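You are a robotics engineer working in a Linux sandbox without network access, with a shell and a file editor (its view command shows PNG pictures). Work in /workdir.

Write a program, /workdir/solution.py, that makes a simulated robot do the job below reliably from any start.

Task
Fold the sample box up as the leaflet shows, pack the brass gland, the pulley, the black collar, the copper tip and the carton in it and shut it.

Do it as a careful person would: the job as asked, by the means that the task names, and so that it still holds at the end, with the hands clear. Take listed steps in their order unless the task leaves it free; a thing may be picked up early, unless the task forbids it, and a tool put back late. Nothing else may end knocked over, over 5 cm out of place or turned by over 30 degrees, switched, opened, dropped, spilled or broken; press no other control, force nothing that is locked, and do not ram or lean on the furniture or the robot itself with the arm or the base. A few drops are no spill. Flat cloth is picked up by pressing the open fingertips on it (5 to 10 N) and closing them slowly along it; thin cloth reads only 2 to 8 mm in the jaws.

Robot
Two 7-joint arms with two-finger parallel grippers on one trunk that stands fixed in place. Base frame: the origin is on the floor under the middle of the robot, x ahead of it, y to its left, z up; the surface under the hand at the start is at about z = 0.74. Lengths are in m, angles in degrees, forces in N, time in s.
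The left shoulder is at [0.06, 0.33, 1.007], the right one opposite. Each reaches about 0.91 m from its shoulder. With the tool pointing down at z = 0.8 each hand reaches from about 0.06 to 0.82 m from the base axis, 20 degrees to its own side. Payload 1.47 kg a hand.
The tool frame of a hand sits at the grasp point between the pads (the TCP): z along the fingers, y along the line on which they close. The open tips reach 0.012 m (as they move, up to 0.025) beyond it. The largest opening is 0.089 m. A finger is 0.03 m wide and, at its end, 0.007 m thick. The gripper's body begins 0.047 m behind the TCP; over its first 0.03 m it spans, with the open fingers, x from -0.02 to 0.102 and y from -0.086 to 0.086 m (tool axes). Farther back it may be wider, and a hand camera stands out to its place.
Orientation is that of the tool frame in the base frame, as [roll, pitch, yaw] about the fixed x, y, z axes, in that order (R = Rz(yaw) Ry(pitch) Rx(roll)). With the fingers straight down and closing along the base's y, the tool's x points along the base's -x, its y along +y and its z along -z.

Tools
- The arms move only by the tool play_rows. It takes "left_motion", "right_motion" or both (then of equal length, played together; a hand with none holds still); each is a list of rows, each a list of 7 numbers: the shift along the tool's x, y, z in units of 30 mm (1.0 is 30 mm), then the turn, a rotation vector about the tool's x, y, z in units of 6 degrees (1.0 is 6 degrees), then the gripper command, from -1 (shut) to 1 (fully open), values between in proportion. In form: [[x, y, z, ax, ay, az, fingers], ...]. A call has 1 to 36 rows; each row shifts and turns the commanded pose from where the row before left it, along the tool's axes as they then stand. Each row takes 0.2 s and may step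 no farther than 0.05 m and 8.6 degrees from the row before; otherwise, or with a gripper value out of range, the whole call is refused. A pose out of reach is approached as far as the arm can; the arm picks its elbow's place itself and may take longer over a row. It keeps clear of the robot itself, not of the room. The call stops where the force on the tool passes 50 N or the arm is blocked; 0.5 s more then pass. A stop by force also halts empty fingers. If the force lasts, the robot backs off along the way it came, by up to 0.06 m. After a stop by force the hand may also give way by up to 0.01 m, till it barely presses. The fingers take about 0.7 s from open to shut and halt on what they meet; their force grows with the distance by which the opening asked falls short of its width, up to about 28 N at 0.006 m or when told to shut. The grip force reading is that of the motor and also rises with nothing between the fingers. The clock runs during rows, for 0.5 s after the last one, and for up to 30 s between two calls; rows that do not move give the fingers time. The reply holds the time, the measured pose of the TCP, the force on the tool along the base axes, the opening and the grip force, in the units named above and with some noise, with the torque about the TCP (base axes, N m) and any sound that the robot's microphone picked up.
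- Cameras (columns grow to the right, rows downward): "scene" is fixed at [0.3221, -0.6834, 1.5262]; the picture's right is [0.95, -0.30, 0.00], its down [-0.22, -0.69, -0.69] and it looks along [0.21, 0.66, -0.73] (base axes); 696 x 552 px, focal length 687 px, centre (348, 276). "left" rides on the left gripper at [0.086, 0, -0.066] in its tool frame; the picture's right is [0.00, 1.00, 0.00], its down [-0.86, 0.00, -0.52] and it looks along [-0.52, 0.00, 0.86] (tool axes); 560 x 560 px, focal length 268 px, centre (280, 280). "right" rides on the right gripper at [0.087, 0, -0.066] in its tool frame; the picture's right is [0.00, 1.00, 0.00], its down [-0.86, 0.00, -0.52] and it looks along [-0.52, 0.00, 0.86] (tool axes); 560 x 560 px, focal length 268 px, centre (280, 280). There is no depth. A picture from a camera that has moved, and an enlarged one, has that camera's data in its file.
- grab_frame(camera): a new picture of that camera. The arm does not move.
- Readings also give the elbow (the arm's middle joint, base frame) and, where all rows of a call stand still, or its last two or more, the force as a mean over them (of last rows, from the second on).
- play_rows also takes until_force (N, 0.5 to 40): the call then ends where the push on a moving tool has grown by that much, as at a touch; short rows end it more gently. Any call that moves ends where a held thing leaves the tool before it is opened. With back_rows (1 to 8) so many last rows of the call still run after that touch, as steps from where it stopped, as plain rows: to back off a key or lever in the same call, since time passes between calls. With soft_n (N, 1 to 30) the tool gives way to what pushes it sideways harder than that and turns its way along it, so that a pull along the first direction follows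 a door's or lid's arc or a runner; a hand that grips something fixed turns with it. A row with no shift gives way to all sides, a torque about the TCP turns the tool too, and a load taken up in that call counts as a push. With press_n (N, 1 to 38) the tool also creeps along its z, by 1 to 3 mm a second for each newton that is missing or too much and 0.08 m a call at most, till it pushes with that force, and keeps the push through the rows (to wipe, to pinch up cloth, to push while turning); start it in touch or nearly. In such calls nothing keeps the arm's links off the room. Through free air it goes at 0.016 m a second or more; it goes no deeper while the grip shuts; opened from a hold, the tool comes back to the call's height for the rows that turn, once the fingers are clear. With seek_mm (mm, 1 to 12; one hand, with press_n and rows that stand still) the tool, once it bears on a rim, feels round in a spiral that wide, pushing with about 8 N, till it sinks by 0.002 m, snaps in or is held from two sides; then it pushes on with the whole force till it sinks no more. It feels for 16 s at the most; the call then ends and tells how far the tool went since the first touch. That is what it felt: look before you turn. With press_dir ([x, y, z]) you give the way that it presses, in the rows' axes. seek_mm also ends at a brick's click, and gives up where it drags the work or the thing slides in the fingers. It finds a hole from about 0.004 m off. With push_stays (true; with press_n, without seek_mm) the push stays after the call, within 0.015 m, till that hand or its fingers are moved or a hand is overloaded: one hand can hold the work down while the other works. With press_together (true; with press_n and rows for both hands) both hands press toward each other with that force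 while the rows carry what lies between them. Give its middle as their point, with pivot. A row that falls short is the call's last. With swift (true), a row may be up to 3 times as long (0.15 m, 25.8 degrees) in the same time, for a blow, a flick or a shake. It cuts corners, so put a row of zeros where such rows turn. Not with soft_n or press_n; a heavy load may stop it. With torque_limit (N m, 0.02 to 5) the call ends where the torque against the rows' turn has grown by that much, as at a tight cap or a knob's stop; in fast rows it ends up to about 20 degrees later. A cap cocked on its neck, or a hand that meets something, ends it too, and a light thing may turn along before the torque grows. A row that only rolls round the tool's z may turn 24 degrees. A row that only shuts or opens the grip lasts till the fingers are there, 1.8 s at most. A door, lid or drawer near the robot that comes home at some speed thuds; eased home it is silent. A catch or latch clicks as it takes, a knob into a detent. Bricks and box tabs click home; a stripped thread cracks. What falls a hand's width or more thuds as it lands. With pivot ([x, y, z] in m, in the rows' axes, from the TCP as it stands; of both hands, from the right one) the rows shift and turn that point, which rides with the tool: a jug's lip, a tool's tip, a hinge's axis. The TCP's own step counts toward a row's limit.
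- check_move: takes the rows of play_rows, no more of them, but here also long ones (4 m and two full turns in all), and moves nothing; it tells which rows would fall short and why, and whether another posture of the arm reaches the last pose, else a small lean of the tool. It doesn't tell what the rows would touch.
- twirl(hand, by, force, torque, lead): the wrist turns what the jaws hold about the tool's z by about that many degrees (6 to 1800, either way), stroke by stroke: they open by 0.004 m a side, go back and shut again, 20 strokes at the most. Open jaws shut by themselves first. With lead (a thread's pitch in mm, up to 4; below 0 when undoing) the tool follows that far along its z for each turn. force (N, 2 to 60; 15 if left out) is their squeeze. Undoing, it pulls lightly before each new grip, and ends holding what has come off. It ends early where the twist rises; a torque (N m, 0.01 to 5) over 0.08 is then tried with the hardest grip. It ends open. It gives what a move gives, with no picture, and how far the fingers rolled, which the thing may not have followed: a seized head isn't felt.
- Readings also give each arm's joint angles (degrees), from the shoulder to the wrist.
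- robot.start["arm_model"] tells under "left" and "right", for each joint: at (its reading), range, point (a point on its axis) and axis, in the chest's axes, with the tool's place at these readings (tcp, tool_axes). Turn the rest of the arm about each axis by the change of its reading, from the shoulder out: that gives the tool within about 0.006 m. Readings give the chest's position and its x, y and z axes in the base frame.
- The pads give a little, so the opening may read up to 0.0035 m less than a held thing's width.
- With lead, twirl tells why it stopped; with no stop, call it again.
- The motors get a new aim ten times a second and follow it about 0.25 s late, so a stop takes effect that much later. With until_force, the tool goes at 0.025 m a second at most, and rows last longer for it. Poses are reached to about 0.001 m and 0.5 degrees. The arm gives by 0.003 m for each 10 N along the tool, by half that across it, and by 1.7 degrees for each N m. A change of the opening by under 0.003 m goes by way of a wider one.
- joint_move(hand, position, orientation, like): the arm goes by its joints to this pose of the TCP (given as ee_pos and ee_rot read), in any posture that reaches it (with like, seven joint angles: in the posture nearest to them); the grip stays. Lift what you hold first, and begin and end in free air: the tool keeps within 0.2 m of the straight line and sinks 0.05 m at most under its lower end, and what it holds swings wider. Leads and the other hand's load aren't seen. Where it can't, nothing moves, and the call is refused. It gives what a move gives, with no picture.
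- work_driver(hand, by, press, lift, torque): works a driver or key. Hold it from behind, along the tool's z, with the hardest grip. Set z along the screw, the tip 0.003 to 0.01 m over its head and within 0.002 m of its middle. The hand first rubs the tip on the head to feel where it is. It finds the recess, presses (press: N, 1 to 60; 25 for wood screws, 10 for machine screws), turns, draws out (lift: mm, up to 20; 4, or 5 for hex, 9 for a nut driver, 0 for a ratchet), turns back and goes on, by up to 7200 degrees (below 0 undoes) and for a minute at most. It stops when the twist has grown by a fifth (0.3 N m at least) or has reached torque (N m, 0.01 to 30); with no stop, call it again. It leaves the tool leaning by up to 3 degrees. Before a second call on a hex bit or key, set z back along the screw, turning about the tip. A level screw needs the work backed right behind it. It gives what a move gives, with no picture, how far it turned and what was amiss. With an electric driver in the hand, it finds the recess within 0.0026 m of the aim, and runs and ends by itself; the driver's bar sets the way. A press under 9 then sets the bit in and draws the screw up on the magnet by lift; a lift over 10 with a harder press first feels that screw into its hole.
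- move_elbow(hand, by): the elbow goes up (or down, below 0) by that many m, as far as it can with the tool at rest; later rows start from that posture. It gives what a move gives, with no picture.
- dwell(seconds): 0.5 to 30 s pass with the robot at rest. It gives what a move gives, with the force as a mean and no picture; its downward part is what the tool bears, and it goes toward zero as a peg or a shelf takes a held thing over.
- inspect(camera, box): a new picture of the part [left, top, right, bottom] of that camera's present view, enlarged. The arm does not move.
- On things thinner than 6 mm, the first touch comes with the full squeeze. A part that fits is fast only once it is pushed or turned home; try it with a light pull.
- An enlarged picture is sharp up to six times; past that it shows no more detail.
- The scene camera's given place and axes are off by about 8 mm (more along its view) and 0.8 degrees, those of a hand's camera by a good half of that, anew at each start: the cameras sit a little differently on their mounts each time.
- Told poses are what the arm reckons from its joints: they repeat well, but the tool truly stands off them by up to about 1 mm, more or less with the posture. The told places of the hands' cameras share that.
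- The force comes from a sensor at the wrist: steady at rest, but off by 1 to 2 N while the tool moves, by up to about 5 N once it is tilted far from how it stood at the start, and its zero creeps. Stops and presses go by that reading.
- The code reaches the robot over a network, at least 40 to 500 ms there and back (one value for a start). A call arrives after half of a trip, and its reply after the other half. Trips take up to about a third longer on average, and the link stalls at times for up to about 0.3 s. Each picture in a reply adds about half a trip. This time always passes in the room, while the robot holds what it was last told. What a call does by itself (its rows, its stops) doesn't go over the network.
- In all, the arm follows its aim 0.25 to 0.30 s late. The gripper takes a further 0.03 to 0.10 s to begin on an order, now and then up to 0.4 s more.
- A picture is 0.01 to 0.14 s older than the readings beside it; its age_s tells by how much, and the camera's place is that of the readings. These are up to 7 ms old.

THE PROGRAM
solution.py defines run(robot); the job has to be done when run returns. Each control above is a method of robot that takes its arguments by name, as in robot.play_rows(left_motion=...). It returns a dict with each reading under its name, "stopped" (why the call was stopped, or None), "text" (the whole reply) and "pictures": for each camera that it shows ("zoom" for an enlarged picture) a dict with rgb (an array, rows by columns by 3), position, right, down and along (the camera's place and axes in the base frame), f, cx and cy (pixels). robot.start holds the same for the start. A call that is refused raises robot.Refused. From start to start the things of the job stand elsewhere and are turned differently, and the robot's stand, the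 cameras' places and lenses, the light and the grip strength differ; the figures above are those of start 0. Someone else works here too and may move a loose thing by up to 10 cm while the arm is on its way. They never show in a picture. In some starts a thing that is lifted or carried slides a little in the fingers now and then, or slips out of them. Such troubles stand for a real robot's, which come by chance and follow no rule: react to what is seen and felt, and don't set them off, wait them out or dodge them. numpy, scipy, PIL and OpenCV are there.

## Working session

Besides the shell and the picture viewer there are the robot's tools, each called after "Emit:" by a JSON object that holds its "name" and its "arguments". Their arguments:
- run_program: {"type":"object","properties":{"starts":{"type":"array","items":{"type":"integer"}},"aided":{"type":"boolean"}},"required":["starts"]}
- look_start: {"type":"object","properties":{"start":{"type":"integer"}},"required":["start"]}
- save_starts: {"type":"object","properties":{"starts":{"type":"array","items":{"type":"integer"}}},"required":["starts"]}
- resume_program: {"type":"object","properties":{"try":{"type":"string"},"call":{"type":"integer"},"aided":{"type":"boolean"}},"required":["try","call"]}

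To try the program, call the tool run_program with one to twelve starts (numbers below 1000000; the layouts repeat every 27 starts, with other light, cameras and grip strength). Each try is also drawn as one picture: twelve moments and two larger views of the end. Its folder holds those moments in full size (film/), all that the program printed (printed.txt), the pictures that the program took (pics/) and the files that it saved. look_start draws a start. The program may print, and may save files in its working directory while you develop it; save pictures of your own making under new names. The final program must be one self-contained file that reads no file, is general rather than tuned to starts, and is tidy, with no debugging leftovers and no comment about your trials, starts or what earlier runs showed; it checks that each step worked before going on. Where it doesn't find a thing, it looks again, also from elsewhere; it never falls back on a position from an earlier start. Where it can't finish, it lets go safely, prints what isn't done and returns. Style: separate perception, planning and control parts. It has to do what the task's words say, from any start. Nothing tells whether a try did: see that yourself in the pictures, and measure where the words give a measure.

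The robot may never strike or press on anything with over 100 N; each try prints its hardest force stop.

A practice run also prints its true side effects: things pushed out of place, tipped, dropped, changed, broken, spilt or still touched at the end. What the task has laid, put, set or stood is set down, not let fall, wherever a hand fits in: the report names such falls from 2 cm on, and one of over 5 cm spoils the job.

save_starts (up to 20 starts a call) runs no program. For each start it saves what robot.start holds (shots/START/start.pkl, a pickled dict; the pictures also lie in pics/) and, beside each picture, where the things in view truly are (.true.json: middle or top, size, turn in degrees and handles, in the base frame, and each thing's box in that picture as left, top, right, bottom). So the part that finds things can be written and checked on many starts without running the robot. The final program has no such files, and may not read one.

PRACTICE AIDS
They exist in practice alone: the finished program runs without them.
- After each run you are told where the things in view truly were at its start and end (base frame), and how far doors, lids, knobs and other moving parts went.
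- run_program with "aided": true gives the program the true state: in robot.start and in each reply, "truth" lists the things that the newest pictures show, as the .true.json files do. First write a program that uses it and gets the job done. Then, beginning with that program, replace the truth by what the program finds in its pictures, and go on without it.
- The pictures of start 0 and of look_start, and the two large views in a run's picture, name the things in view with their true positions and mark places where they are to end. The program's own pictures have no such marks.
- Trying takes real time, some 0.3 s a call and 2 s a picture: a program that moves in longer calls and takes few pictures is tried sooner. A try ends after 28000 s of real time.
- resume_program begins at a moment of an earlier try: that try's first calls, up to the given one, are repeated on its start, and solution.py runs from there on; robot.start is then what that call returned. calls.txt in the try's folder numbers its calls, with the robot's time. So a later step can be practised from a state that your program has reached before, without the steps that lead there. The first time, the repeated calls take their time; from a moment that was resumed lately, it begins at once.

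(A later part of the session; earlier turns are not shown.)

Emit:
{"name": "run_program", "arguments": {"starts": [51,50,53,14], "aided": true}}

```text
start 51: the program ran to its end; ended at 629 s after 289 calls; force stops 0; side effects: none; picture: runs/116_start51/film.png
truly, at the start (base frame, m): sample box middle [0.479, 0.084, 0.741], turned -94.0 degrees; brass gland middle [0.558, 0.3, 0.753], turned -44.0 degrees; sample box inside top [0.48, 0.084, 0.743], turned -94.0 degrees; pulley middle [0.472, 0.295, 0.75], turned -71.0 degrees; black collar middle [0.707, 0.251, 0.749], turned -16.0 degrees; copper tip middle [0.561, -0.126, 0.755], turned -62.0 degrees; carton middle [0.431, -0.265, 0.751], turned 39.0 degrees; sample box right front ear middle [0.378, -0.019, 0.741], turned to -0.0 degrees (shut 90.0, open 0.0); sample box left front ear middle [0.391, 0.199, 0.741], turned to -0.0 degrees (shut 90.0, open 0.0); sample box right side middle [0.472, -0.025, 0.741], turned to 0.0 degrees (shut 90.0, open 0.0); sample box left side middle [0.486, 0.193, 0.741], turned to 0.0 degrees (shut 90.0, open 0.0); sample box wall top middle [0.361, 0.092, 0.741], turned to -0.0 degrees (shut 90.0, open 0.0); sample box inner wall middle [0.336, 0.093, 0.741], turned to -0.0 degrees (shut 90.0, open 0.0); sample box front wall middle [0.387, 0.09, 0.741], turned to -0.0 degrees (shut 90.0, open 0.0); sample box right back ear middle [0.563, -0.03, 0.741], turned to 0.0 degrees (shut 90.0, open 0.0); sample box left back ear middle [0.577, 0.187, 0.741], turned to 0.0 degrees (shut 90.0, open 0.0)
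truly, at the end (base frame, m): sample box middle [0.392, 0.082, 0.741], turned -89.0 degrees; brass gland middle [0.558, 0.3, 0.753], turned -44.0 degrees; sample box inside top [0.394, 0.082, 0.743], turned -89.0 degrees; pulley middle [0.472, 0.295, 0.75], turned -71.0 degrees; black collar middle [0.651, 0.315, 0.749], turned -16.0 degrees; copper tip middle [0.561, -0.126, 0.755], turned -62.0 degrees; carton middle [0.431, -0.265, 0.751], turned 39.0 degrees; sample box left lid wing middle [0.549, 0.165, 0.812], turned to 91.7 degrees (shut 90.0, open 0.0); sample box right lid wing middle [0.551, 0.002, 0.812], turned to 91.4 degrees (shut 90.0, open 0.0); sample box left back ear middle [0.456, 0.143, 0.764], turned to 93.5 degrees (shut 90.0, open 0.0); sample box right back ear middle [0.457, 0.021, 0.764], turned to 93.3 degrees (shut 90.0, open 0.0); sample box lid middle [0.556, 0.083, 0.796], turned to 0.1 degrees (shut 90.0, open 0.0); sample box lid flap middle [0.627, 0.084, 0.837], turned to 0.3 degrees (shut 90.0, open 0.0); sample box left side middle [0.391, 0.168, 0.764], turned to 90.6 degrees (shut 90.0, open 0.0); sample box right side middle [0.393, -0.005, 0.764], turned to 90.1 degrees (shut 90.0, open 0.0); sample box back wall middle [0.481, 0.083, 0.753], turned to 29.7 degrees (shut 90.0, open 0.0)
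truly, parts that move: sample box right front ear turns from 90 (shut) to 0 (open) degrees: -0 at the start, -23.2 to 172 on the way, 89.6 at the end; sample box left front ear turns from 90 (shut) to 0 (open) degrees: -0 at the start, -24 to 172 on the way, 89.6 at the end; sample box right side turns from 90 (shut) to 0 (open) degrees: 0 at the start, 0 to 145.5 on the way, 90.1 at the end; sample box left side turns from 90 (shut) to 0 (open) degrees: 0 at the start, 0 to 145.6 on the way, 90.6 at the end; sample box wall top turns from 90 (shut) to 0 (open) degrees: -0 at the start, -0 to 87.4 on the way, 85.4 at the end; sample box inner wall turns from 90 (shut) to 0 (open) degrees: -0 at the start, -0 to 127.9 on the way, 93.6 at the end; sample box front wall turns from 90 (shut) to 0 (open) degrees: -0 at the start, -0.2 to 90.7 on the way, 89.4 at the end; sample box right back ear turns from 90 (shut) to 0 (open) degrees: 0 at the start, -23.2 to 172 on the way, 93.3 at the end
fold the flap: the fingertip does not find the table beside the card
fold the flap: the fingertip does not find the table beside the card
FAILED at 12 fold the flap

start 50: the program ran to its end; ended at 583 s after 311 calls; force stops 0; side effects: none; picture: runs/116_start50/film.png
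truly, at the start (base frame, m): sample box middle [0.427, 0.049, 0.741], turned -85.0 degrees; brass gland middle [0.462, 0.221, 0.753], turned 151.0 degrees; sample box inside top [0.429, 0.049, 0.743], turned -85.0 degrees; pulley middle [0.614, 0.413, 0.75], turned 28.0 degrees; black collar middle [0.469, 0.287, 0.749], turned 161.0 degrees; copper tip middle [0.501, -0.152, 0.755], turned -5.0 degrees; carton middle [0.424, -0.178, 0.751], turned -61.0 degrees; sample box right back ear middle [0.527, -0.051, 0.741], turned to 0.0 degrees (shut 90.0, open 0.0); sample box right side middle [0.437, -0.059, 0.741], turned to 0.0 degrees (shut 90.0, open 0.0); sample box right lid wing middle [0.616, -0.034, 0.741], turned to 0.0 degrees (shut 90.0, open 0.0); sample box back wall middle [0.519, 0.057, 0.741], turned to -0.0 degrees (shut 90.0, open 0.0); sample box left side middle [0.418, 0.158, 0.741], turned to 0.0 degrees (shut 90.0, open 0.0); sample box left back ear middle [0.509, 0.166, 0.741], turned to 0.0 degrees (shut 90.0, open 0.0); sample box lid middle [0.605, 0.064, 0.741], turned to -0.0 degrees (shut 90.0, open 0.0); sample box right front ear middle [0.343, -0.067, 0.741], turned to -0.0 degrees (shut 90.0, open 0.0); sample box left front ear middle [0.324, 0.15, 0.741], turned to -0.0 degrees (shut 90.0, open 0.0)
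truly, at the end (base frame, m): sample box middle [0.37, 0.169, 0.741], turned -90.0 degrees; brass gland middle [0.364, 0.403, 0.753], turned 151.0 degrees; sample box inside top [0.372, 0.169, 0.743], turned -90.0 degrees; pulley middle [0.614, 0.413, 0.75], turned 28.0 degrees; black collar middle [0.465, 0.405, 0.749], turned 161.0 degrees; copper tip middle [0.501, -0.152, 0.755], turned -5.0 degrees; carton middle [0.424, -0.178, 0.751], turned -61.0 degrees; sample box right lid wing middle [0.532, 0.088, 0.807], turned to 89.6 degrees (shut 90.0, open 0.0); sample box left lid wing middle [0.531, 0.252, 0.807], turned to 89.7 degrees (shut 90.0, open 0.0); sample box right back ear middle [0.435, 0.108, 0.764], turned to 91.4 degrees (shut 90.0, open 0.0); sample box left back ear middle [0.435, 0.231, 0.764], turned to 91.3 degrees (shut 90.0, open 0.0); sample box lid flap middle [0.597, 0.17, 0.838], turned to 52.7 degrees (shut 90.0, open 0.0); sample box lid middle [0.536, 0.17, 0.791], turned to -0.1 degrees (shut 90.0, open 0.0); sample box right side middle [0.37, 0.082, 0.764], turned to 88.8 degrees (shut 90.0, open 0.0); sample box left side middle [0.369, 0.256, 0.764], turned to 89.7 degrees (shut 90.0, open 0.0); sample box back wall middle [0.459, 0.169, 0.752], turned to 26.9 degrees (shut 90.0, open 0.0)
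truly, parts that move: sample box right back ear turns from 90 (shut) to 0 (open) degrees: 0 at the start, -23.8 to 172 on the way, 91.4 at the end; sample box right side turns from 90 (shut) to 0 (open) degrees: 0 at the start, 0 to 145.6 on the way, 88.8 at the end; sample box right lid wing turns from 90 (shut) to 0 (open) degrees: 0 at the start, 0 to 172 on the way, 89.6 at the end; sample box back wall turns from 90 (shut) to 0 (open) degrees: -0 at the start, -0.5 to 81.6 on the way, 26.9 at the end; sample box left side turns from 90 (shut) to 0 (open) degrees: 0 at the start, -0.1 to 145.6 on the way, 89.7 at the end; sample box left back ear turns from 90 (shut) to 0 (open) degrees: 0 at the start, -24 to 172 on the way, 91.3 at the end; sample box lid turns from 90 (shut) to 0 (open) degrees: -0 at the start, -0.3 to 0.7 on the way, -0.1 at the end; sample box right front ear turns from 90 (shut) to 0 (open) degrees: -0 at the start, -23.8 to 172 on the way, 89.6 at the end
reached 13

start 53: the program ran to its end; ended at 690 s after 356 calls; force stops 0; side effects: none; picture: runs/116_start53/film.png
truly, at the start (base frame, m): sample box middle [0.543, -0.082, 0.741], turned -69.0 degrees; brass gland middle [0.575, 0.136, 0.753], turned -2.0 degrees; sample box inside top [0.544, -0.081, 0.743], turned -69.0 degrees; pulley middle [0.639, 0.248, 0.75], turned -28.0 degrees; black collar middle [0.672, 0.139, 0.749], turned 113.0 degrees; copper tip middle [0.51, -0.294, 0.755], turned -1.0 degrees; carton middle [0.702, -0.254, 0.751], turned -69.0 degrees; sample box inner wall middle [0.409, -0.133, 0.741], turned to -0.0 degrees (shut 90.0, open 0.0); sample box wall top middle [0.433, -0.124, 0.741], turned to -0.0 degrees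 (shut 90.0, open 0.0); sample box front wall middle [0.457, -0.115, 0.741], turned to -0.0 degrees (shut 90.0, open 0.0); sample box right front ear middle [0.494, -0.217, 0.741], turned to -0.0 degrees (shut 90.0, open 0.0); sample box right side middle [0.582, -0.184, 0.741], turned to 0.0 degrees (shut 90.0, open 0.0); sample box left front ear middle [0.416, -0.014, 0.741], turned to -0.0 degrees (shut 90.0, open 0.0); sample box left side middle [0.503, 0.02, 0.741], turned to 0.0 degrees (shut 90.0, open 0.0); sample box back wall middle [0.628, -0.049, 0.741], turned to -0.0 degrees (shut 90.0, open 0.0); sample box right back ear middle [0.667, -0.15, 0.741], turned to 0.0 degrees (shut 90.0, open 0.0)
truly, at the end (base frame, m): sample box middle [0.412, 0.209, 0.741], turned -91.0 degrees; brass gland middle [0.541, 0.425, 0.753], turned -2.0 degrees; sample box inside top [0.414, 0.209, 0.743], turned -91.0 degrees; pulley middle [0.641, 0.424, 0.75], turned -30.0 degrees; black collar middle [0.579, 0.505, 0.749], turned 107.0 degrees; copper tip middle [0.51, -0.294, 0.755], turned -1.0 degrees; carton middle [0.702, -0.254, 0.751], turned -69.0 degrees; sample box right lid wing middle [0.576, 0.125, 0.802], turned to 89.8 degrees (shut 90.0, open 0.0); sample box left lid wing middle [0.578, 0.289, 0.802], turned to 90.0 degrees (shut 90.0, open 0.0); sample box right back ear middle [0.477, 0.147, 0.764], turned to 91.6 degrees (shut 90.0, open 0.0); sample box left back ear middle [0.478, 0.269, 0.764], turned to 92.2 degrees (shut 90.0, open 0.0); sample box lid flap middle [0.644, 0.206, 0.829], turned to 54.0 degrees (shut 90.0, open 0.0); sample box lid middle [0.582, 0.207, 0.785], turned to -0.1 degrees (shut 90.0, open 0.0); sample box left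 side middle [0.414, 0.296, 0.764], turned to 89.7 degrees (shut 90.0, open 0.0); sample box right side middle [0.411, 0.122, 0.764], turned to 88.9 degrees (shut 90.0, open 0.0); sample box back wall middle [0.502, 0.208, 0.751], turned to 23.8 degrees (shut 90.0, open 0.0)
truly, parts that move: sample box inner wall turns from 90 (shut) to 0 (open) degrees: -0 at the start, -0 to 126.5 on the way, 94.7 at the end; sample box wall top turns from 90 (shut) to 0 (open) degrees: -0 at the start, -0 to 86.8 on the way, 84.3 at the end; sample box front wall turns from 90 (shut) to 0 (open) degrees: -0 at the start, -0.2 to 90.7 on the way, 89.4 at the end; sample box right front ear turns from 90 (shut) to 0 (open) degrees: -0 at the start, -24.2 to 172 on the way, 89.6 at the end; sample box right side turns from 90 (shut) to 0 (open) degrees: 0 at the start, 0 to 145.7 on the way, 88.9 at the end; sample box left front ear turns from 90 (shut) to 0 (open) degrees: -0 at the start, -24.4 to 172 on the way, 89.6 at the end; sample box left side turns from 90 (shut) to 0 (open) degrees: 0 at the start, -0.1 to 145.9 on the way, 89.7 at the end; sample box back wall turns from 90 (shut) to 0 (open) degrees: -0 at the start, -0.1 to 73.2 on the way, 23.8 at the end
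make room to fold: the black collar is not in the fingers
reached 13

start 14: the program ran to its end; ended at 588 s after 305 calls; force stops 0; side effects: none; picture: runs/116_start14/film.png
truly, at the start (base frame, m): sample box middle [0.552, -0.09, 0.741], turned -93.0 degrees; brass gland middle [0.752, 0.133, 0.753], turned -163.0 degrees; sample box inside top [0.554, -0.09, 0.743], turned -93.0 degrees; pulley middle [0.466, 0.223, 0.75], turned 106.0 degrees; black collar middle [0.573, 0.113, 0.749], turned -172.0 degrees; copper tip middle [0.573, -0.375, 0.755], turned 29.0 degrees; carton middle [0.681, -0.414, 0.751], turned 13.0 degrees; sample box left front ear middle [0.463, 0.024, 0.741], turned to -0.0 degrees (shut 90.0, open 0.0); sample box right front ear middle [0.453, -0.194, 0.741], turned to -0.0 degrees (shut 90.0, open 0.0); sample box left side middle [0.557, 0.019, 0.741], turned to 0.0 degrees (shut 90.0, open 0.0); sample box wall top middle [0.435, -0.084, 0.741], turned to -0.0 degrees (shut 90.0, open 0.0); sample box inner wall middle [0.409, -0.083, 0.741], turned to 0.0 degrees (shut 90.0, open 0.0); sample box front wall middle [0.46, -0.085, 0.741], turned to -0.0 degrees (shut 90.0, open 0.0); sample box right side middle [0.547, -0.199, 0.741], turned to 0.0 degrees (shut 90.0, open 0.0); sample box left back ear middle [0.648, 0.015, 0.741], turned to 0.0 degrees (shut 90.0, open 0.0); sample box right back ear middle [0.638, -0.203, 0.741], turned to 0.0 degrees (shut 90.0, open 0.0)
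truly, at the end (base frame, m): sample box middle [0.364, 0.031, 0.741], turned -90.0 degrees; brass gland middle [0.644, 0.242, 0.753], turned -161.0 degrees; sample box inside top [0.366, 0.031, 0.743], turned -90.0 degrees; pulley middle [0.466, 0.223, 0.75], turned 106.0 degrees; black collar middle [0.553, 0.282, 0.749], turned -169.0 degrees; copper tip middle [0.573, -0.375, 0.755], turned 29.0 degrees; carton middle [0.681, -0.414, 0.751], turned 13.0 degrees; sample box right lid wing middle [0.526, -0.05, 0.806], turned to 90.1 degrees (shut 90.0, open 0.0); sample box left lid wing middle [0.526, 0.114, 0.806], turned to 90.2 degrees (shut 90.0, open 0.0); sample box right back ear middle [0.429, -0.03, 0.764], turned to 92.0 degrees (shut 90.0, open 0.0); sample box left back ear middle [0.429, 0.093, 0.764], turned to 92.5 degrees (shut 90.0, open 0.0); sample box lid flap middle [0.592, 0.032, 0.836], turned to 52.9 degrees (shut 90.0, open 0.0); sample box lid middle [0.531, 0.032, 0.79], turned to -0.1 degrees (shut 90.0, open 0.0); sample box left side middle [0.364, 0.118, 0.764], turned to 89.5 degrees (shut 90.0, open 0.0); sample box right side middle [0.364, -0.055, 0.764], turned to 89.7 degrees (shut 90.0, open 0.0); sample box back wall middle [0.454, 0.032, 0.752], turned to 26.5 degrees (shut 90.0, open 0.0)
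truly, parts that move: sample box left front ear turns from 90 (shut) to 0 (open) degrees: -0 at the start, -24.7 to 172 on the way, 89.6 at the end; sample box right front ear turns from 90 (shut) to 0 (open) degrees: -0 at the start, -23.2 to 172 on the way, 89.6 at the end; sample box left side turns from 90 (shut) to 0 (open) degrees: 0 at the start, -0.1 to 145.9 on the way, 89.5 at the end; sample box wall top turns from 90 (shut) to 0 (open) degrees: -0 at the start, -0 to 85.6 on the way, 83.1 at the end; sample box inner wall turns from 90 (shut) to 0 (open) degrees: 0 at the start, 0 to 129 on the way, 95.9 at the end; sample box front wall turns from 90 (shut) to 0 (open) degrees: -0 at the start, -0.2 to 90.7 on the way, 89.4 at the end; sample box right side turns from 90 (shut) to 0 (open) degrees: 0 at the start, 0 to 145.4 on the way, 89.7 at the end; sample box left back ear turns from 90 (shut) to 0 (open) degrees: 0 at the start, -24.7 to 172 on the way, 92.5 at the end
reached 13
```

```bash
cd /workdir; ls runs/116*; sed -n "/^## 11/,\$p" runs/116_start51/log.txt | cut -c1-260
```

```text
runs/116_start14:
calls.txt
film
film.png
log.txt
pics
printed.txt
solution.py
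state0.pkl
state1.pkl
state10.pkl
state11.pkl
state12.pkl
state13.pkl
state2.pkl
state3.pkl
state4.pkl
state5.pkl
state6.pkl
state7.pkl
state8.pkl
state9.pkl

runs/116_start50:
calls.txt
film
film.png
log.txt
pics
printed.txt
solution.py
state0.pkl
state1.pkl
state10.pkl
state11.pkl
state12.pkl
state13.pkl
state2.pkl
state3.pkl
state4.pkl
state5.pkl
state6.pkl
state7.pkl
state8.pkl
state9.pkl

runs/116_start51:
calls.txt
film
film.png
log.txt
pics
printed.txt
solution.py
state0.pkl
state1.pkl
state10.pkl
state11.pkl
state12.pkl
state2.pkl
state3.pkl
state4.pkl
state5.pkl
state6.pkl
state7.pkl
state8.pkl
state9.pkl

runs/116_start53:
calls.txt
film
film.png
log.txt
pics
printed.txt
solution.py
state0.pkl
state1.pkl
state10.pkl
state11.pkl
state12.pkl
state13.pkl
state2.pkl
state3.pkl
state4.pkl
state5.pkl
state6.pkl
state7.pkl
state8.pkl
state9.pkl
## 11 fold the right wing (resume at call 234)
235 502s L(150,130,130)g0.0 R(150,-130,131)g62.5    box(-1,1;-0.1)  
236 504s R(190,-95,150)g62.5    box(-1,1;-0.1)  
237 506s L(155,44,98)g0.0    box(-1,1;-0.1)  
   MOVED sample box [ 9.  0. 33.] tilt 28
238 509s L(190,43,7)g0.0   bw=28 box(8,1;-0.1 tilt28)  
239 512s L(189,44,4)g0.0 F(2,3,26)  P24  box(8,1;-0.1 tilt28)  
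240 513s R(190,-96,37)g62.5    box(8,1;-0.1 tilt28)  
241 516s R(190,-96,4)g62.7 F(-0,-1,1) touch   box(8,1;-0.1 tilt28)  
   FEEL [ -0.  -0. -39.] True pads [array([ 189.9, -127.2,    0.4]), array([189.7, -64.9,   6.9])] 
242 517s R(190,-96,4)g62.7    box(8,1;-0.1 tilt28)  
243 519s R(189,-86,4)g62.7 F(0,-2,0) touch   box(8,1;-0.1 tilt28)  
   FEEL [ 0. 16.  0.] True pads [array([ 189.4, -117.5,    0.5]), array([189.2, -55. ,   6.6])] 
244 521s R(190,-85,3)g65.1 F(-7,-12,4)  P13  box(8,1;-0.1 tilt28)  
245 523s R(190,-84,10)g64.9 F(-4,-12,-1)  P13 rlw=11 box(8,1;-0.1 tilt28)  
246 525s R(190,-80,20)g65.1 F(-4,-14,2)  P13 rlw=28 box(9,1;-0.1 tilt28)  
247 527s R(190,-71,31)g65.1 F(-5,-12,7)  P13 rlw=50 box(9,1;0.4 tilt28)  
248 528s R(190,-58,39)g64.5 F(-4,-7,9)  P13 rlw=74 box(9,1;0.4 tilt28)  !!CLEAR 4
249 530s R(190,-93,34)g62.5   rlw=35 box(9,1;0.4 tilt28)  
250 531s R(190,-92,14)g62.5    box(9,-0;0.4 tilt28)  
251 535s R(191,-49,28)g26.0 F(-2,-2,3)   rlw=132 box(9,-0;0.4 tilt28)  
252 537s R(192,-33,11)g27.3 F(-7,-10,16)  P25 rlw=172 box(9,-0;0.4 tilt28)  
253 539s R(190,-87,25)g26.0   rlw=92 box(9,-0;0.4 tilt28)  
254 541s R(190,-87,150)g26.0    box(9,-0;0.4 tilt28)  
   MOVED sample box [-10.   0. -33.] tilt 0
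255 545s L(151,44,90)g0.0    box(-1,-0;0.6)  
256 546s L(152,44,90)g0.0    box(-1,-0;0.6)  
257 548s L(20,0,56)g0.0   wt=85 box(-1,-0;0.4)  
258 550s L(20,-1,9)g0.0    box(-1,-0;0.4)  
259 553s L(20,130,135)g0.0 R(190,-127,149)g26.0    box(-1,-0;0.8)  
260 556s L(130,149,167)g88.0 R(130,-149,167)g88.4    box(-1,-0;0.6)  
   FIT True a [0.81] [392.7  82.    0.4] {'back wall': 27, 'left wing': 92, 'right wing': 92}  box(-1,0;0.4)
## 12 fold the flap (resume at call 262)
263 565s L(150,130,130)g60.1 R(137,-131,130)g0.0    box(-1,0;0.4)  
264 567s L(256,1,150)g60.1    box(-1,0;0.6)  
265 568s R(122,-0,71)g0.0    box(-1,0;0.4)  
   MOVED sample box [ 9.  0. 32.] tilt 27
266 571s R(145,0,11)g0.0    box(8,-0;0.2 tilt27)  
267 574s R(144,-2,7)g0.0 F(-4,0,28)  P25  box(8,-0;0.4 tilt28)  
268 575s L(255,-0,36)g60.1    box(8,-0;0.4 tilt28)  
269 578s L(255,-0,6)g60.1 touch   box(8,-0;0.4 tilt28)  
   FEEL [ -0.  -0. -39.] True pads [array([284.6,   0.1,   2.8]), array([224.8,  -0.1,   9. ])] 
PRINT fold the flap: the fingertip does not find the table beside the card
270 581s L(255,-0,148)g60.1    box(8,-0;0.4 tilt28)  
   MOVED sample box [ -9.   0. -33.] tilt 0
271 582s R(140,-11,134)g0.0    box(-1,0;0.4)  right hand out of reach, approached as far as the arm can: row 4 (row 4: the arm would meet the other arm; short by 0.007 m and 0.0 degrees) 
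272 584s R(89,-51,150)g0.0    box(-1,0;0.6)  
273 587s L(256,129,149)g60.1 R(89,-130,151)g0.0    box(-1,0;0.6)  
274 592s L(130,151,168)g88.0 R(130,-150,168)g88.0    box(-1,0;0.4)  
   FIT True a [0.91] [392.6  81.7   0.4] {'back wall': 29, 'left wing': 92, 'right wing': 92, 'flap': 6}  box(-1,0;0.4)
277 601s L(149,129,130)g60.1 R(137,-131,130)g0.0    box(-1,0;0.4)  
278 604s L(255,1,150)g60.1    box(-1,0;0.6)  
279 606s R(122,-0,72)g0.0    box(-1,0;0.4)  
   MOVED sample box [ 9.  0. 33.] tilt 28
280 608s R(146,-0,12)g0.0    box(8,0;0.4 tilt28)  
281 611s R(144,-2,7)g0.0 F(-3,0,28)  P25  box(8,0;0.4 tilt29)  
282 613s L(254,-1,36)g60.1    box(8,0;0.4 tilt29)  
283 615s L(255,-0,6)g60.1 touch   box(8,0;0.4 tilt29)  
   FEEL [ -0.  -0. -39.] True pads [array([284.6,  -0.3,   2.9]), array([224.9,  -0.3,   9.1])] 
PRINT fold the flap: the fingertip does not find the table beside the card
284 618s L(255,-1,149)g60.1    box(8,0;0.4 tilt29)  
   MOVED sample box [ -9.   0. -33.] tilt 0
285 620s R(141,-11,142)g0.0   bw=30 box(-1,0;0.4)  
286 622s L(255,130,149)g60.1 R(140,-130,141)g0.0    box(-1,0;0.6)  
287 628s L(131,149,167)g88.0 R(130,-150,167)g87.6    box(-1,0;0.4)  
   FIT True a [0.93] [392.4  81.6   0.4] {'back wall': 29, 'left wing': 91, 'right wing': 92, 'flap': 9}  box(-0,0;0.4)
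PRINT FAILED at 12 fold the flap
```

```bash
cd /workdir; cat src/6_job.py
```

```text
# ======================================================================================================
# The job
# ======================================================================================================

TRIES = 10
LOOKS = 5
STROKES = 8
CARRY_HEIGHT = 53
LOCKED = 82
SHUT = 176


class Scene:
    """What is known of the table, the box and the parts, and the looks that keep it up to date."""

    def __init__(self, arms):
        self.arms = arms
        self.eyes = {hand: Eye() for hand in HANDS}
        self.table = self.box = None
        self.folds, self.parts, self.lifts = {}, {}, {}
        self.springy, self.fallen = set(), set()
        self.failed_grasps = {name: [] for name in PARTS}
        self.last_views = []

    def view(self, hand):
        screens = [solid @ pose.axes.T + pose.tcp
                   for pose in map(self.arms.measured, HANDS) for solid in gripper_solids(pose.gap)]
        return View(self.arms.picture(hand), self.eyes[hand], screens)

    def views_from(self, frame, pose_of):
        self.arms.travel(frame, **{hand: [pose_of(hand)] for hand in HANDS})
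        return [self.view(hand) for hand in HANDS]

    def overview(self, aside=0):
        """Six views from high above the table."""
        with suppress(OutOfReach):
            self.arms.travel(ROOM, **{hand: [raised(Hand(self.arms, hand, ROOM).aim, 320)] for hand in HANDS})
        return [view for x, camera in ((550, U), (550, -U), (340, -U)) for view in self.views_from(
            ROOM, lambda hand: Pose(vec(x, (225 + aside) * SIGN[hand], 340), tool_axes(camera), 89))]

    def views_of_blank(self, height, camera):
        x, y, _ = np.clip(self.box.to_base(56 * U), (380, -120, 0), (540, 120, 0))
        return self.views_from(ROOM, lambda hand: Pose(vec(x, y + 130 * SIGN[hand], height), tool_axes(camera), 88))

    def survey(self, aside):
        """Finds the blank, the table and the parts. A low look at the blank tells a camera's shift from its tilt."""
        views = self.overview(aside)
        for eye in self.eyes.values():
            eye.learn_colours([view for view in views if view.eye is eye])
        rough = search_box(views, {})
        if rough is None:
            raise Trouble("the blank is not seen")
        self.box, fit = calibrate(views, rough, 4)
        self.table = find_table(views, self.box)
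        if fit.agreement < 0.5 or self.table is None:
            raise Trouble("the blank and the table are not seen clearly")
        self.box, _ = calibrate(views + self.views_of_blank(120, -U), self.box, 4)
        self.parts = {}
        self.find_parts(views)

    def find_parts(self, views):
        for name in [name for name in PARTS if not self.spot(name, views)]:
            self.search(name)

    def calibrate_closely(self, lookout):
        views = [view for inward in (False, True)
                 for view in self.views_from(self.box, partial(watch_pose, lookout=lookout._replace(inward=inward)))]
        self.locate_box(views)
        self.box, _ = calibrate(views, self.box, 2)

    def watch(self, lookout, creases=()):
        """Looks at the box from both sides: where it is, and how far these creases are folded."""
        for _ in range(2):
            believed = self.box
            self.locate_box(self.views_from(believed, partial(watch_pose, lookout=lookout)), creases)
            if np.linalg.norm(self.box.xy - believed.xy) < 15:
                return

    def locate_box(self, views, creases=()):
        """Fits the box where it was. If that fits badly, it is searched for, in the end from high above."""
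        def sighted(rough):
            return sight_box(views, rough, self.folds, self.springy, creases)
        yaws = self.box.yaw + (np.arange(-45, 46, 3) if self.folds else np.arange(0, 360, 3))
        best = sighted(self.box)
        if best.agreement < 0.72:
            best = max(best, sighted(search_box(views, self.folds, yaws)), key=lambda sighting: sighting.agreement)
        if best.agreement < 0.5:
            views = self.overview()
            best = sighted(search_box(views, self.folds, yaws))
        if best.agreement < 0.5:
            raise Trouble("the box is not found")
        self.box, self.last_views = best.place, views
        self.folds.update(best.angles)

    def solids(self, name):
        """Everything on the table that a hand has to keep clear of when it takes that part."""
        card = joined(box_solids(self.folds))
        if self.folds.get("front wall", 0) >= LOCKED:
            card += tray_solids(self.position_in_box(name))
        return standing_solids(self.table) + [self.box.to_base(solid) for solid in card] + self.other_parts(name)

    def position_in_box(self, name):
        return self.box.to_local(self.parts[name].to_base(np.zeros(3)))

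    def other_parts(self, name):
        return [solid for other, place in self.parts.items() if other != name
                for solid in part_solids(other, place, self.floor(other))]

    def floor(self, name):
        """The height of what a part stands on."""
        flat = [solid for solid in joined(box_solids(self.folds)) if solid[:, 2].max() < 2 * CARD]
        return self.lifts[name] + (CARD if clearance(self.position_in_box(name), flat) <= 0 else 0.0)

    def rough_place(self, name, views, near):
        grid = Grid.around(near.xy, 150) if near else Grid(150, 1000, -800, 800)
        others = [part_solids(other, place)[0] for other, place in self.parts.items() if other != name]
        return search_part(views, name, grid, self.table, others, name in self.fallen)

    def shows_part_in(self, area):
        """Whether the last look at the box showed that a part has come into this area."""
        places = [self.rough_place(name, self.last_views, near)[0] for name, near in self.parts.items()]
        return any(place and clearance(place.to_base(np.zeros(3)), area) < 10 for place in places)

    def spot(self, name, views, near=None):
        """Finds a part in these views, anywhere on the table or near a place."""
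        place, lift = self.rough_place(name, views, near)
        if place is None:
            return False
        self.parts[name], self.lifts[name] = place, lift
        view = min(views, key=lambda view: np.linalg.norm(view.position[:2] - place.xy))
        fitted, fit = fit_part(view, name, place, self.floor(name))
        if fit.count > 8 and fit.agreement > 0.3 and not lift:
            self.parts[name] = fitted
        return True

    def search(self, name):
        """Looks for a part all over the table."""
        if not any(self.spot(name, self.overview(aside)) for aside in (0, 150, -60)):
            raise Trouble(f"the {name} is not found")

    def holds(self, name):
        """Whether the part lies low in the tray and, unless it is stuck there, clear of the lid's flap and wings."""
        stuck = len(self.failed_grasps[name]) > 2 and clearance(self.position_in_box(name), WALLS) > 0
        outline = self.box.to_local(np.vstack(part_solids(name, self.parts[name])))
        return self.lifts[name] < PILED and (stuck or clearance(outline, LID_EDGES) > -2)


class Job:
    def __init__(self, robot):
        self.arms = Arms(robot)
        self.scene = Scene(self.arms)
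        self.stations = self.station = None
        self.packed = set()

    def steps(self):
        """The leaflet's steps in its order, with the packing before its last one."""
        steps = [("find the blank and the parts", self.survey), ("make room to fold", self.make_room)]
        steps += [(f"fold the {hand} side up", partial(self.fold_side, hand)) for hand in HANDS]
        steps += [(f"fold the {hand} ears in", partial(self.fold_ears, hand)) for hand in HANDS[::-1]]
        steps += [("raise the front wall", self.raise_front), ("lock the front wall", self.lock_front),
                  ("pull the box nearer", partial(self.drag_to, 1)), ("fold the back wall", self.fold_back)]
        steps += [(f"fold the {hand} wing", partial(self.fold_wing, hand)) for hand in HANDS]
        steps += [("fold the flap", self.fold_flap), ("set the box ready for packing", partial(self.drag_to, 2))]
        steps += [(f"pack the {name}", partial(self.pack, name)) for name in SLOTS]
        return steps + [("shut the lid", self.shut_lid)]

    def carry_out(self, title, step):
        """Runs a step until its own checks pass. Tells whether they did."""
        for _ in range(TRIES):
            try:
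                self.unwind()
                self.keep_clear()
                step()
                return True
            except Exception as trouble:
                print(f"{title}: {trouble}")
                self.recover()
        return False

    def recover(self):
        """Lets go, takes the hands clear and looks again."""
        try:
            self.let_go()
            if self.station:
                self.watch(*self.scene.springy)
            elif self.stations:
                self.scene.find_parts(self.scene.overview())
        except Exception as trouble:
            print(f"while taking the hands clear: {trouble}")

    def let_go(self):
        for hand in self.hands(ROOM):
            if self.arms.carrying and hand.grips:
                hand.feel((3 - tip_of(hand.aim)[2]) * W, 3)
                self.arms.carrying = None
            if hand.grips:
                hand.grip(hand.pose.gap + 14)
            hand.rise(TRAVEL_HEIGHT)
        self.arms.carrying = None

    def unwind(self):
        for hand in filter(self.arms.is_wound, HANDS):
            self.spread()
            self.arms.unwind(hand)

    def leave(self):
        self.let_go()
        self.spread()
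        self.arms.travel(ROOM, **{hand: [rest_pose(hand)] for hand in HANDS})

    def hands(self, frame=None, first="left"):
        return [Hand(self.arms, name, frame or self.scene.box) for name in (first, OTHER[first])]

    def spread(self):
        """Lifts the hands and moves them apart, so that they can turn."""
        paths = {}
        for hand in self.hands(self.scene.box if self.station else ROOM):
            s, above = SIGN[hand.name], raised(hand.aim, max(tip_of(hand.aim)[2], 135))
            paths[hand.name] = [above, shifted(above, s * V * max(130 - s * above.tcp[1], 0))]
        self.arms.travel(hand.frame, **paths)

    def watch(self, *creases):
        self.spread()
        self.scene.watch(self.station.lookout, creases)

    def stand_by(self, **poses):
        """Takes each hand beside the box, high up, turned as for the pose it will go to."""
        self.arms.travel(self.scene.box, **{hand: [
            tip_pose((min(pose.tcp[0], 150), 130 * SIGN[hand], 130), pose.axes, pose.gap)]
            for hand, pose in poses.items()})

    def expect(self, crease, angle, least):
        """Looks whether a crease that was just folded has come to rest near that angle."""
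        self.scene.folds[crease] = angle
        self.scene.springy.add(crease)
        self.watch(crease)
        if self.scene.folds[crease] < least:
            raise Trouble(f"the {crease} stands at {self.scene.folds[crease]:.0f} degrees only")

    # --- getting ready ------------------------------------------------------------------------------------

    def survey(self):
        self.scene.survey(0 if self.scene.box is None else 60)
        self.stations = choose_stations(self.scene.table, self.scene.box)

    def make_room(self):
        scene, goal = self.scene, self.stations[0].place
        self.clear(work_area(self.stations) + swept_area(plan_slide(scene.box, goal, scene.table)))
        self.slide(goal)
        scene.calibrate_closely(self.stations[0].lookout)
        self.station = self.stations[0]

    def clear(self, area):
        """Puts aside the parts that stand in the area, and those that only a leaning hand reaches."""
        scene = self.scene
        while True:
            grasps = {name: self.plan_grasp(name) for name, place in scene.parts.items()}
            due = [name for name, grasp in grasps.items() if grasp.lean or clearance(
                np.vstack(part_solids(name, scene.parts[name])), area) < 0]
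            if not due:
                return
            name = max(due, key=lambda name: clearance(
                gripper_points(placed(ROOM, grasps[name].pose)), scene.solids(name)))
            self.park(name, area)

    def keep_clear(self):
        """Until the packing begins, puts aside any part that has got in the way."""
        if self.station and self.station is not self.stations[-1]:
            area = work_area(self.stations)
            if self.scene.shows_part_in(area):
                self.scene.find_parts(self.scene.overview())
                self.clear(area)
                self.watch()

    def slide(self, goal):
        """Slides the flat blank to its place, stroke by stroke, under the shut fingertips of both hands.
        A stroke may fall short or be stopped: the look before the next one tells how far the blank has come."""
        scene = self.scene
        for _ in range(STROKES):
            self.spread()
            scene.locate_box(scene.views_of_blank(230, U))
            if np.linalg.norm(scene.box.xy - goal.xy) < 8 and abs(scene.box.yaw) < 3.5:
                return
            way = plan_slide(scene.box, goal, scene.table, scene.other_parts(None))
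            reached, stroke = plan_stroke(way, scene.table)
            self.arms.play({name: [raised(poses[0], TABLE_Z + h) for h in (80, 38)] for name, poses in stroke.items()},
                           45, True)
            if self.arms.play({name: [shifted(poses[0], 3 * W)] for name, poses in stroke.items()}, until_force=4):
                raise Trouble("something lies on the blank")
            pressing = dict(press_n=12, press_dir=[0, 0, 1])
            self.arms.play({name: [self.arms.aim[name]] * 7 for name in HANDS}, **pressing)
            with suppress(Trouble):
                self.arms.play({name: [raised(pose, tip_of(self.arms.aim[name])[2]) for pose in poses]
                                for name, poses in stroke.items()}, **pressing)
            self.arms.play({name: [shifted(self.arms.aim[name], 15 * W)] for name in HANDS})
            scene.box = reached
        raise Trouble("the blank does not follow the fingers")

    def drag_to(self, stage):
        """Moves the box to a station by its front wall, unless it stands there."""
        self.station = self.stations[stage]
        if self.at_station():
            return
        grip, hand = double_wall_grip(0, 20), self.hands()[1]
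        self.arms.travel(self.scene.box, left=[shifted(watch_pose("left", Lookout(0, 140, True)), 150 * V)])
        hand.pinch(grip, 40, 3 * CARD)
        self.scene.box = hand.frame = self.station.place
        hand.move(grip, stride=20)
        hand.unpinch(40)
        self.watch()
        if not self.at_station():
            raise Trouble("the box has not come to its place")

    def at_station(self):
        return np.linalg.norm(self.scene.box.xy - self.station.place.xy) < 12 and abs(self.scene.box.yaw) < 4
< truncated lines 316-334 >
...aised(pressing, 115), raised(pressing, 55))
        holder.move(pressing, stride=10)

    def fold_side(self, hand):
        self.fold_panel(f"{hand} side", hand, SIDE[hand], U, floor_holder_pose(OTHER[hand]), 138, 20)
        self.scene.folds.update({f"{hand} front ear": -8, f"{hand} back ear": -8})
        self.expect(f"{hand} side", 78, 64)

    def fold_ears(self, side):
        hand, holder = self.hands(first=side)
        holding, folds = floor_holder_pose(holder.name), self.scene.folds
        self.stand_by(**{side: holding._replace(gap=48), holder.name: holding})
        with holder.holding_down(holding, 25):
            for end, ear in ((-1, f"{side} front ear"), (1, f"{side} back ear")):
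                if folds[ear] < 85:
                    sweep, pinch, release = ear_poses(side, end, folds[f"{side} side"])
                    hand.travel(raised(sweep[0], 80), sweep[0])
                    hand.move(*sweep[1:], pinch)
                    hand.shut_on(2 * CARD)
                    hand.move(release[0], *release)
                    folds[ear] = 92
        self.watch()

    def raise_front(self):
        """Creases the inner wall and then, gripping it, the front wall."""
        holder, hand = self.hands()
        folds = self.scene.folds
        self.stand_by(left=front_holder_pose(), right=edge_pose(INNER_WALL, -V))
        hand.travel(raised(edge_pose(INNER_WALL, -V), 110))
        self.scene.springy |= {"front wall", "inner wall"}
        folds.update({name: max(folds.get(name, 0), 0) for name in ("front wall", "inner wall")})
        with holder.holding_down(front_holder_pose(), 40, -U):
            if folds["inner wall"] < 15:
                hand.lift_edge(INNER_WALL, -V)
            else:
                hand.travel(raised(shifted(inner_wall_push(24, 60), -14 * U), 80))
            hand.move(shifted(inner_wall_push(24, 60), -8 * U))
            hand.move(*[inner_wall_push(angle, 60 if angle < 60 else 50) for angle in range(24, 81, 8)])
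            hand.move(*[inner_wall_grip(6, 78, gap) for gap in (40, 28, 16, 6, 0)])
            hand.shut_on(CARD)
            arc = [(6, 78), (20, 72), (40, 60), (60, 48), (74, 38), (84, 28)]
            hand.move(*[inner_wall_grip(*angles) for angles in arc + [(70, 34), (46, 38)]], stride=6)
            hand.unpinch(30, 40)
        folds.update({"wall top": 7, "inner wall": 36})
        self.expect("front wall", 36, 15)

    def lock_front(self):
        folds = self.scene.folds
        if folds["front wall"] < LOCKED:
            self.roll_front_over()
        folds.update({"wall top": 86, "inner wall": 94, "left side": 90, "right side": 90})
        self.expect("front wall", 90, LOCKED)
        folds.update({"front wall": 90, "inner wall": 94, "left side": 90, "right side": 90})
        self.scene.springy.clear()

    def roll_front_over(self):
        """One hand holds both sides upright, the other rolls the front wall over their ears."""
        holder, hand = self.hands()
        folds, holding = self.scene.folds, ears_press_way()
        tipping, rolling = roll_over_poses(hanging_low=folds["wall top"] > 15)
        self.stand_by(left=holding[0], right=tipping[0])
        hand.travel(raised(tipping[0], 110))
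        holder.travel(raised(holding[0], 110), raised(holding[0], 60))
        holder.move(*holding, stride=2.5)
        self.arms.clicks = 0
        try:
            hand.travel(tipping[0])
            hand.move(*tipping[1:], stride=6)
            folds.update({"front wall": 50, "wall top": 30, "inner wall": 76})
            with suppress(OutOfReach):
                hand.move(*rolling, double_wall_grip(-15, 16), stride=2.5)
            if not 2.5 * CARD < hand.squeeze() < 6 * CARD:
                raise Trouble("the inner wall has not come down")
            holder.move(shifted(holder.aim, 30 * W))
            holder.travel(raised(holder.aim, 85), shifted(raised(latch_pose(), 85), (90, 50, 0)))
            self.press_tabs_home()
        finally:
            hand.unpinch(76)

    def press_tabs_home(self):
        """While one hand pinches the double wall and eases off, the other presses on its top."""
        frame = self.scene.box
        outer_face = tip_of(self.hands()[1].pose, -U)[0]
        self.scene.box = Place(*frame.to_base((outer_face - DOUBLE_WALL_U + 1.5 * CARD) * U)[:2], frame.yaw)
        presser, hand = self.hands()
        for _ in range(TRIES):
            with presser.holding_down(latch_pose(), 35, height=48):
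                for gap in (6, 7, 7.5, 8, 8.5, 9):
                    hand.move(*[hand.aim._replace(gap=gap)] * 4)
                    if self.arms.clicks >= 2:
                        hand.grip(13)
                        return
                    if hand.grip(0) > 4 * CARD:
                        break
        raise Trouble("the tabs do not click into their slots")

    def fold_back(self):
        """The tray is tipped onto the back wall and back again, which leaves the wall and the lid raised."""
        self.drag_to(1)
        hand = self.hands()[0]
        self.stand_by(left=tipping_grip(0))
        hand.pinch(tipping_grip(0), 30, CARD)
        self.scene.folds.setdefault("back wall", 0)
        self.scene.springy.add("back wall")
        arc = [tipping_grip(angle) for angle in np.linspace(0, TIPPED, 8)]
        with suppress(OutOfReach):
            hand.move(*arc, stride=8)
        hand.move(*arc[-2::-1], stride=8)
        hand.unpinch()
        self.expect("back wall", 28, 18)

    def fold_wing(self, hand):
        self.fold_on_lid(f"{hand} wing", hand, WING[hand], U, lid_holder_pose(OTHER[hand]), 140, 25)
        self.expect(f"{hand} wing", 91, 82)

    def fold_flap(self):
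        """The flap is creased less than the wings: its spring against the front wall will hold the lid shut."""
        self.fold_on_lid("flap", "left", FLAP, V, flap_holder_pose(), 118, 0)
        self.expect("flap", 57, 40)

    # --- moving the parts ---------------------------------------------------------------------------------

    def work_alone(self, name):
        """Gives this hand the table: the other one goes to its rest."""
        hand, other = self.hands(ROOM, name)
        if np.linalg.norm(other.aim.tcp - rest_pose(other.name).tcp) > 10:
            other.travel(raised(other.aim, max(tip_of(other.aim)[2], TRAVEL_HEIGHT)), rest_pose(other.name))
        hand.rise(TRAVEL_HEIGHT)
        return hand

    def plan_grasp(self, name):
        scene = self.scene
        return plan_grasp(name, scene.parts[name], scene.floor(name), scene.solids(name), scene.failed_grasps[name])

    def approach(self, name):
        """Looks at a part from just above until it is where it was thought to be. Gives the grasp for it.
        A part that has toppled shows no steady turn, so in the end its place alone counts."""
        scene, part = self.scene, PARTS[name]
        for look in range(LOOKS):
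            grasp, believed, floor = self.plan_grasp(name), scene.parts[name], scene.floor(name)
            hand, pose = self.work_alone(grasp.hand), grasp.pose._replace(gap=grasp.opening)
            hand.travel(raised(pose, TRAVEL_HEIGHT), raised(pose, 75))
            if self.arms.is_wound(hand.name):
                self.arms.unwind(hand.name)
                hand.travel(raised(pose, TRAVEL_HEIGHT), raised(pose, 75))
            if not scene.spot(name, [scene.view(hand.name)], believed):
                scene.search(name)
            found = scene.parts[name]
            roll = wrap(found.yaw - believed.yaw, part.period) if part.period else 0
            shift = vec(*(found.xy - believed.xy), scene.floor(name) - floor)
            steady = np.linalg.norm(shift) < np.clip(grasp.room, 2, 6) and abs(roll) < 10
            if steady or look >= 2 and np.linalg.norm(shift) < 3 * look:
                axes = pose.axes if grasp.makeshift else turn(W, np.clip(roll, -10, 10)) @ pose.axes
                return grasp._replace(pose=Pose(pose.tcp + shift, axes, grasp.pose.gap))
        raise Trouble(f"the {name} is not seen steadily")

    def pick(self, name, grasp):
        """Lifts a part, upright or on its side. Gives the pose in which the hand would hold it on the table.
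        The fingers are told to close only as far as a firm grip needs, so that they don't flick a slipping part."""
        hand, pose = Hand(self.arms, grasp.hand, ROOM), grasp.pose._replace(gap=grasp.opening)
        part, floor, failed = PARTS[name], self.scene.floor(name), self.scene.failed_grasps[name]
        failed.append(grasp.pose)
        hand.move(raised(pose, max(55, floor + 40)))
        if hand.move(pose, until_force=4) and hand.pose.tcp[2] > pose.tcp[2] + 3:
            raise Trouble(f"the fingers touch something beside the {name}")
        width = hand.squeeze() if grasp.makeshift else hand.grip(0)
        if not min(part.width, part.height) - 5 < width < grasp.pose.gap + 7:
            raise Trouble(f"the {name} is not in the fingers")
        hand.grip(width - 8)
        failed.clear()
        self.arms.carrying = name
        self.scene.fallen.add(name)
        hand.move(shifted(hand.aim, (CARRY_HEIGHT - floor) * W), stride=20)
        return shifted(pose, -floor * W)

    def put_down(self, hand, name, way, pose):
        """Carries the part along a way and lowers it till it stands."""
        gap, level = hand.aim.gap, hand.aim.tcp[2]
        way = [Pose(vec(*p.tcp[:2], level), p.axes, gap) for p in [*way, pose]]
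        try:
            hand.travel(*way)
            if not hand.grips:
                raise Slipped(f"the {name} left the fingers")
            height = np.inf
            while hand.move(shifted(pose, -5 * W, gap), until_force=2.5) and hand.pose.tcp[2] < height - 1.5:
                height = hand.pose.tcp[2]
                if height < pose.tcp[2] + 2:
                    break
        finally:
            self.scene.parts[name] = Place(*hand.frame.to_base(tip_of(hand.pose))[:2],
                                           hand.frame.yaw + lean_and_heading(hand.pose.axes)[1])
        if hand.pose.tcp[2] > pose.tcp[2] + 10:
            hand.move(way[-1], stride=20)
            return False
        self.arms.carrying, self.scene.lifts[name] = None, 0
        self.scene.fallen.remove(name)
        hand.grip(hand.pose.gap + 7)
        hand.move(shifted(hand.aim, 30 * W), stride=15)
        hand.rise(100)
        return True

    def set_aside(self, hand, name, pose, area):
        scene, start = self.scene, tip_of(pose)[:2]
        spot = parking_spot(hand, start, scene.table, area, scene.other_parts(name))
        if not self.put_down(Hand(self.arms, hand, ROOM), name, [], shifted(pose, (*(spot - start), 0))):
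            raise Trouble(f"something is in the way of the {name}")

    def park(self, name, area):
        grasp = self.approach(name)
        self.set_aside(grasp.hand, name, self.pick(name, grasp), area)

    def put_in(self, name):
        """Takes a part into the box from the side, clear of the lid.
        One that has slid into the box is set down anew, if the fingers can get hold of it there."""
        scene, grasp = self.scene, self.approach(name)
        if scene.holds(name):
            self.packed.add(name)
            if grasp.room < -4:
                return
        if grasp.makeshift or grasp.lean:
            pose = self.pick(name, grasp)
            self.packed.discard(name)
            self.set_aside(grasp.hand, name, pose, work_area([self.station]))
            grasp = self.approach(name)
        hand = Hand(self.arms, grasp.hand, scene.box)
        pose = plan_packing(grasp.hand, name, scene.box, scene.other_parts(name))
        self.pick(name, grasp)
        self.packed.discard(name)
        if not self.put_down(hand, name, way_into_box(hand.aim, pose), pose):
            on_table = seen_from(ROOM, placed(scene.box, shifted(pose, -CARD * W)))
            self.set_aside(hand.name, name, on_table, work_area([self.station]))
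            raise Trouble(f"the {name} does not go down into the box")

    def pack(self, name):
        """Packs this part, and again any earlier one that is no longer seen in the box."""
        scene, due = self.scene, list(SLOTS)[:list(SLOTS).index(name) + 1]
        for part in due:
            if part not in self.packed:
                self.put_in(part)
                self.packed.add(part)
        self.watch()
        self.work_alone("left")
        for pose in look_in_poses():
            self.arms.travel(scene.box, left=[pose])
            view = scene.view("left")
            due = [part for part in due if not (scene.spot(part, [view], scene.parts[part]) and scene.holds(part))]
            if not due:
                return
        self.packed -= set(due)
        raise Trouble("not seen in the box: " + ", ".join(due))

    # --- shutting -----------------------------------------------------------------------------------------

    def shut_lid(self):
        self.watch()
        pusher, holder = self.hands()
        folds = self.scene.folds
        if folds["back wall"] + folds.setdefault("lid", 0) > SHUT:
            return
        back, start = folds["back wall"], min(folds["back wall"] + folds["lid"], 120)
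        way = [lid_push(np.interp(angle, (start, start + 69), (back, 89)), angle) for angle in np.arange(start, 137, 5)]
        holding, backstop = side_grip(holder.name, -25, 35, U, -45), backstop_pose()
        self.stand_by(left=way[0], right=holding)
        holder.pinch(holding, 30, CARD)
        pusher.travel(raised(pusher.aim, 190), raised(shifted(way[0], 22 * U), 190), shifted(way[0], 14 * U))
        self.scene.springy.add("lid")
        pusher.move(*way)
        holder.unpinch(20, 50)
        holder.travel(tip_pose((-40, -170, 90), tool_axes(U, -U, 20), 30), shifted(backstop, (25, -160, 45)),
                      shifted(backstop, (25, 0, 6)))
        holder.move(backstop, stride=10)
        pusher.move(*[lid_push(89, angle) for angle in (142, 148, 155)])
        for pose in tuck_poses():
            pusher.move(pose, pose)
            if np.linalg.norm(pusher.force) > 20:
                raise Trouble("the lid does not go down")
        pusher.move(shifted(pusher.aim, 15 * W), stride=8)
        pusher.rise(135)
        holder.travel(shifted(holder.aim, 25 * U), shifted(backstop, (25, -130, 45)))
        folds.update({"back wall": 88, "flap": 90, "left wing": 90, "right wing": 90})
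        self.scene.springy = {"back wall"}
        self.expect("lid", 92, 0)
        if self.scene.folds["back wall"] + self.scene.folds["lid"] < SHUT:
            raise Trouble("the lid has sprung up again")


def run(robot):
    job = Job(robot)
    left_to_do = job.steps()
    while left_to_do and job.carry_out(*left_to_do[0]):
        left_to_do.pop(0)
    job.carry_out("take the hands clear", job.leave)
    print("Not done: " + "; ".join(title for title, _ in left_to_do) if left_to_do else "The box is packed and shut.")
```

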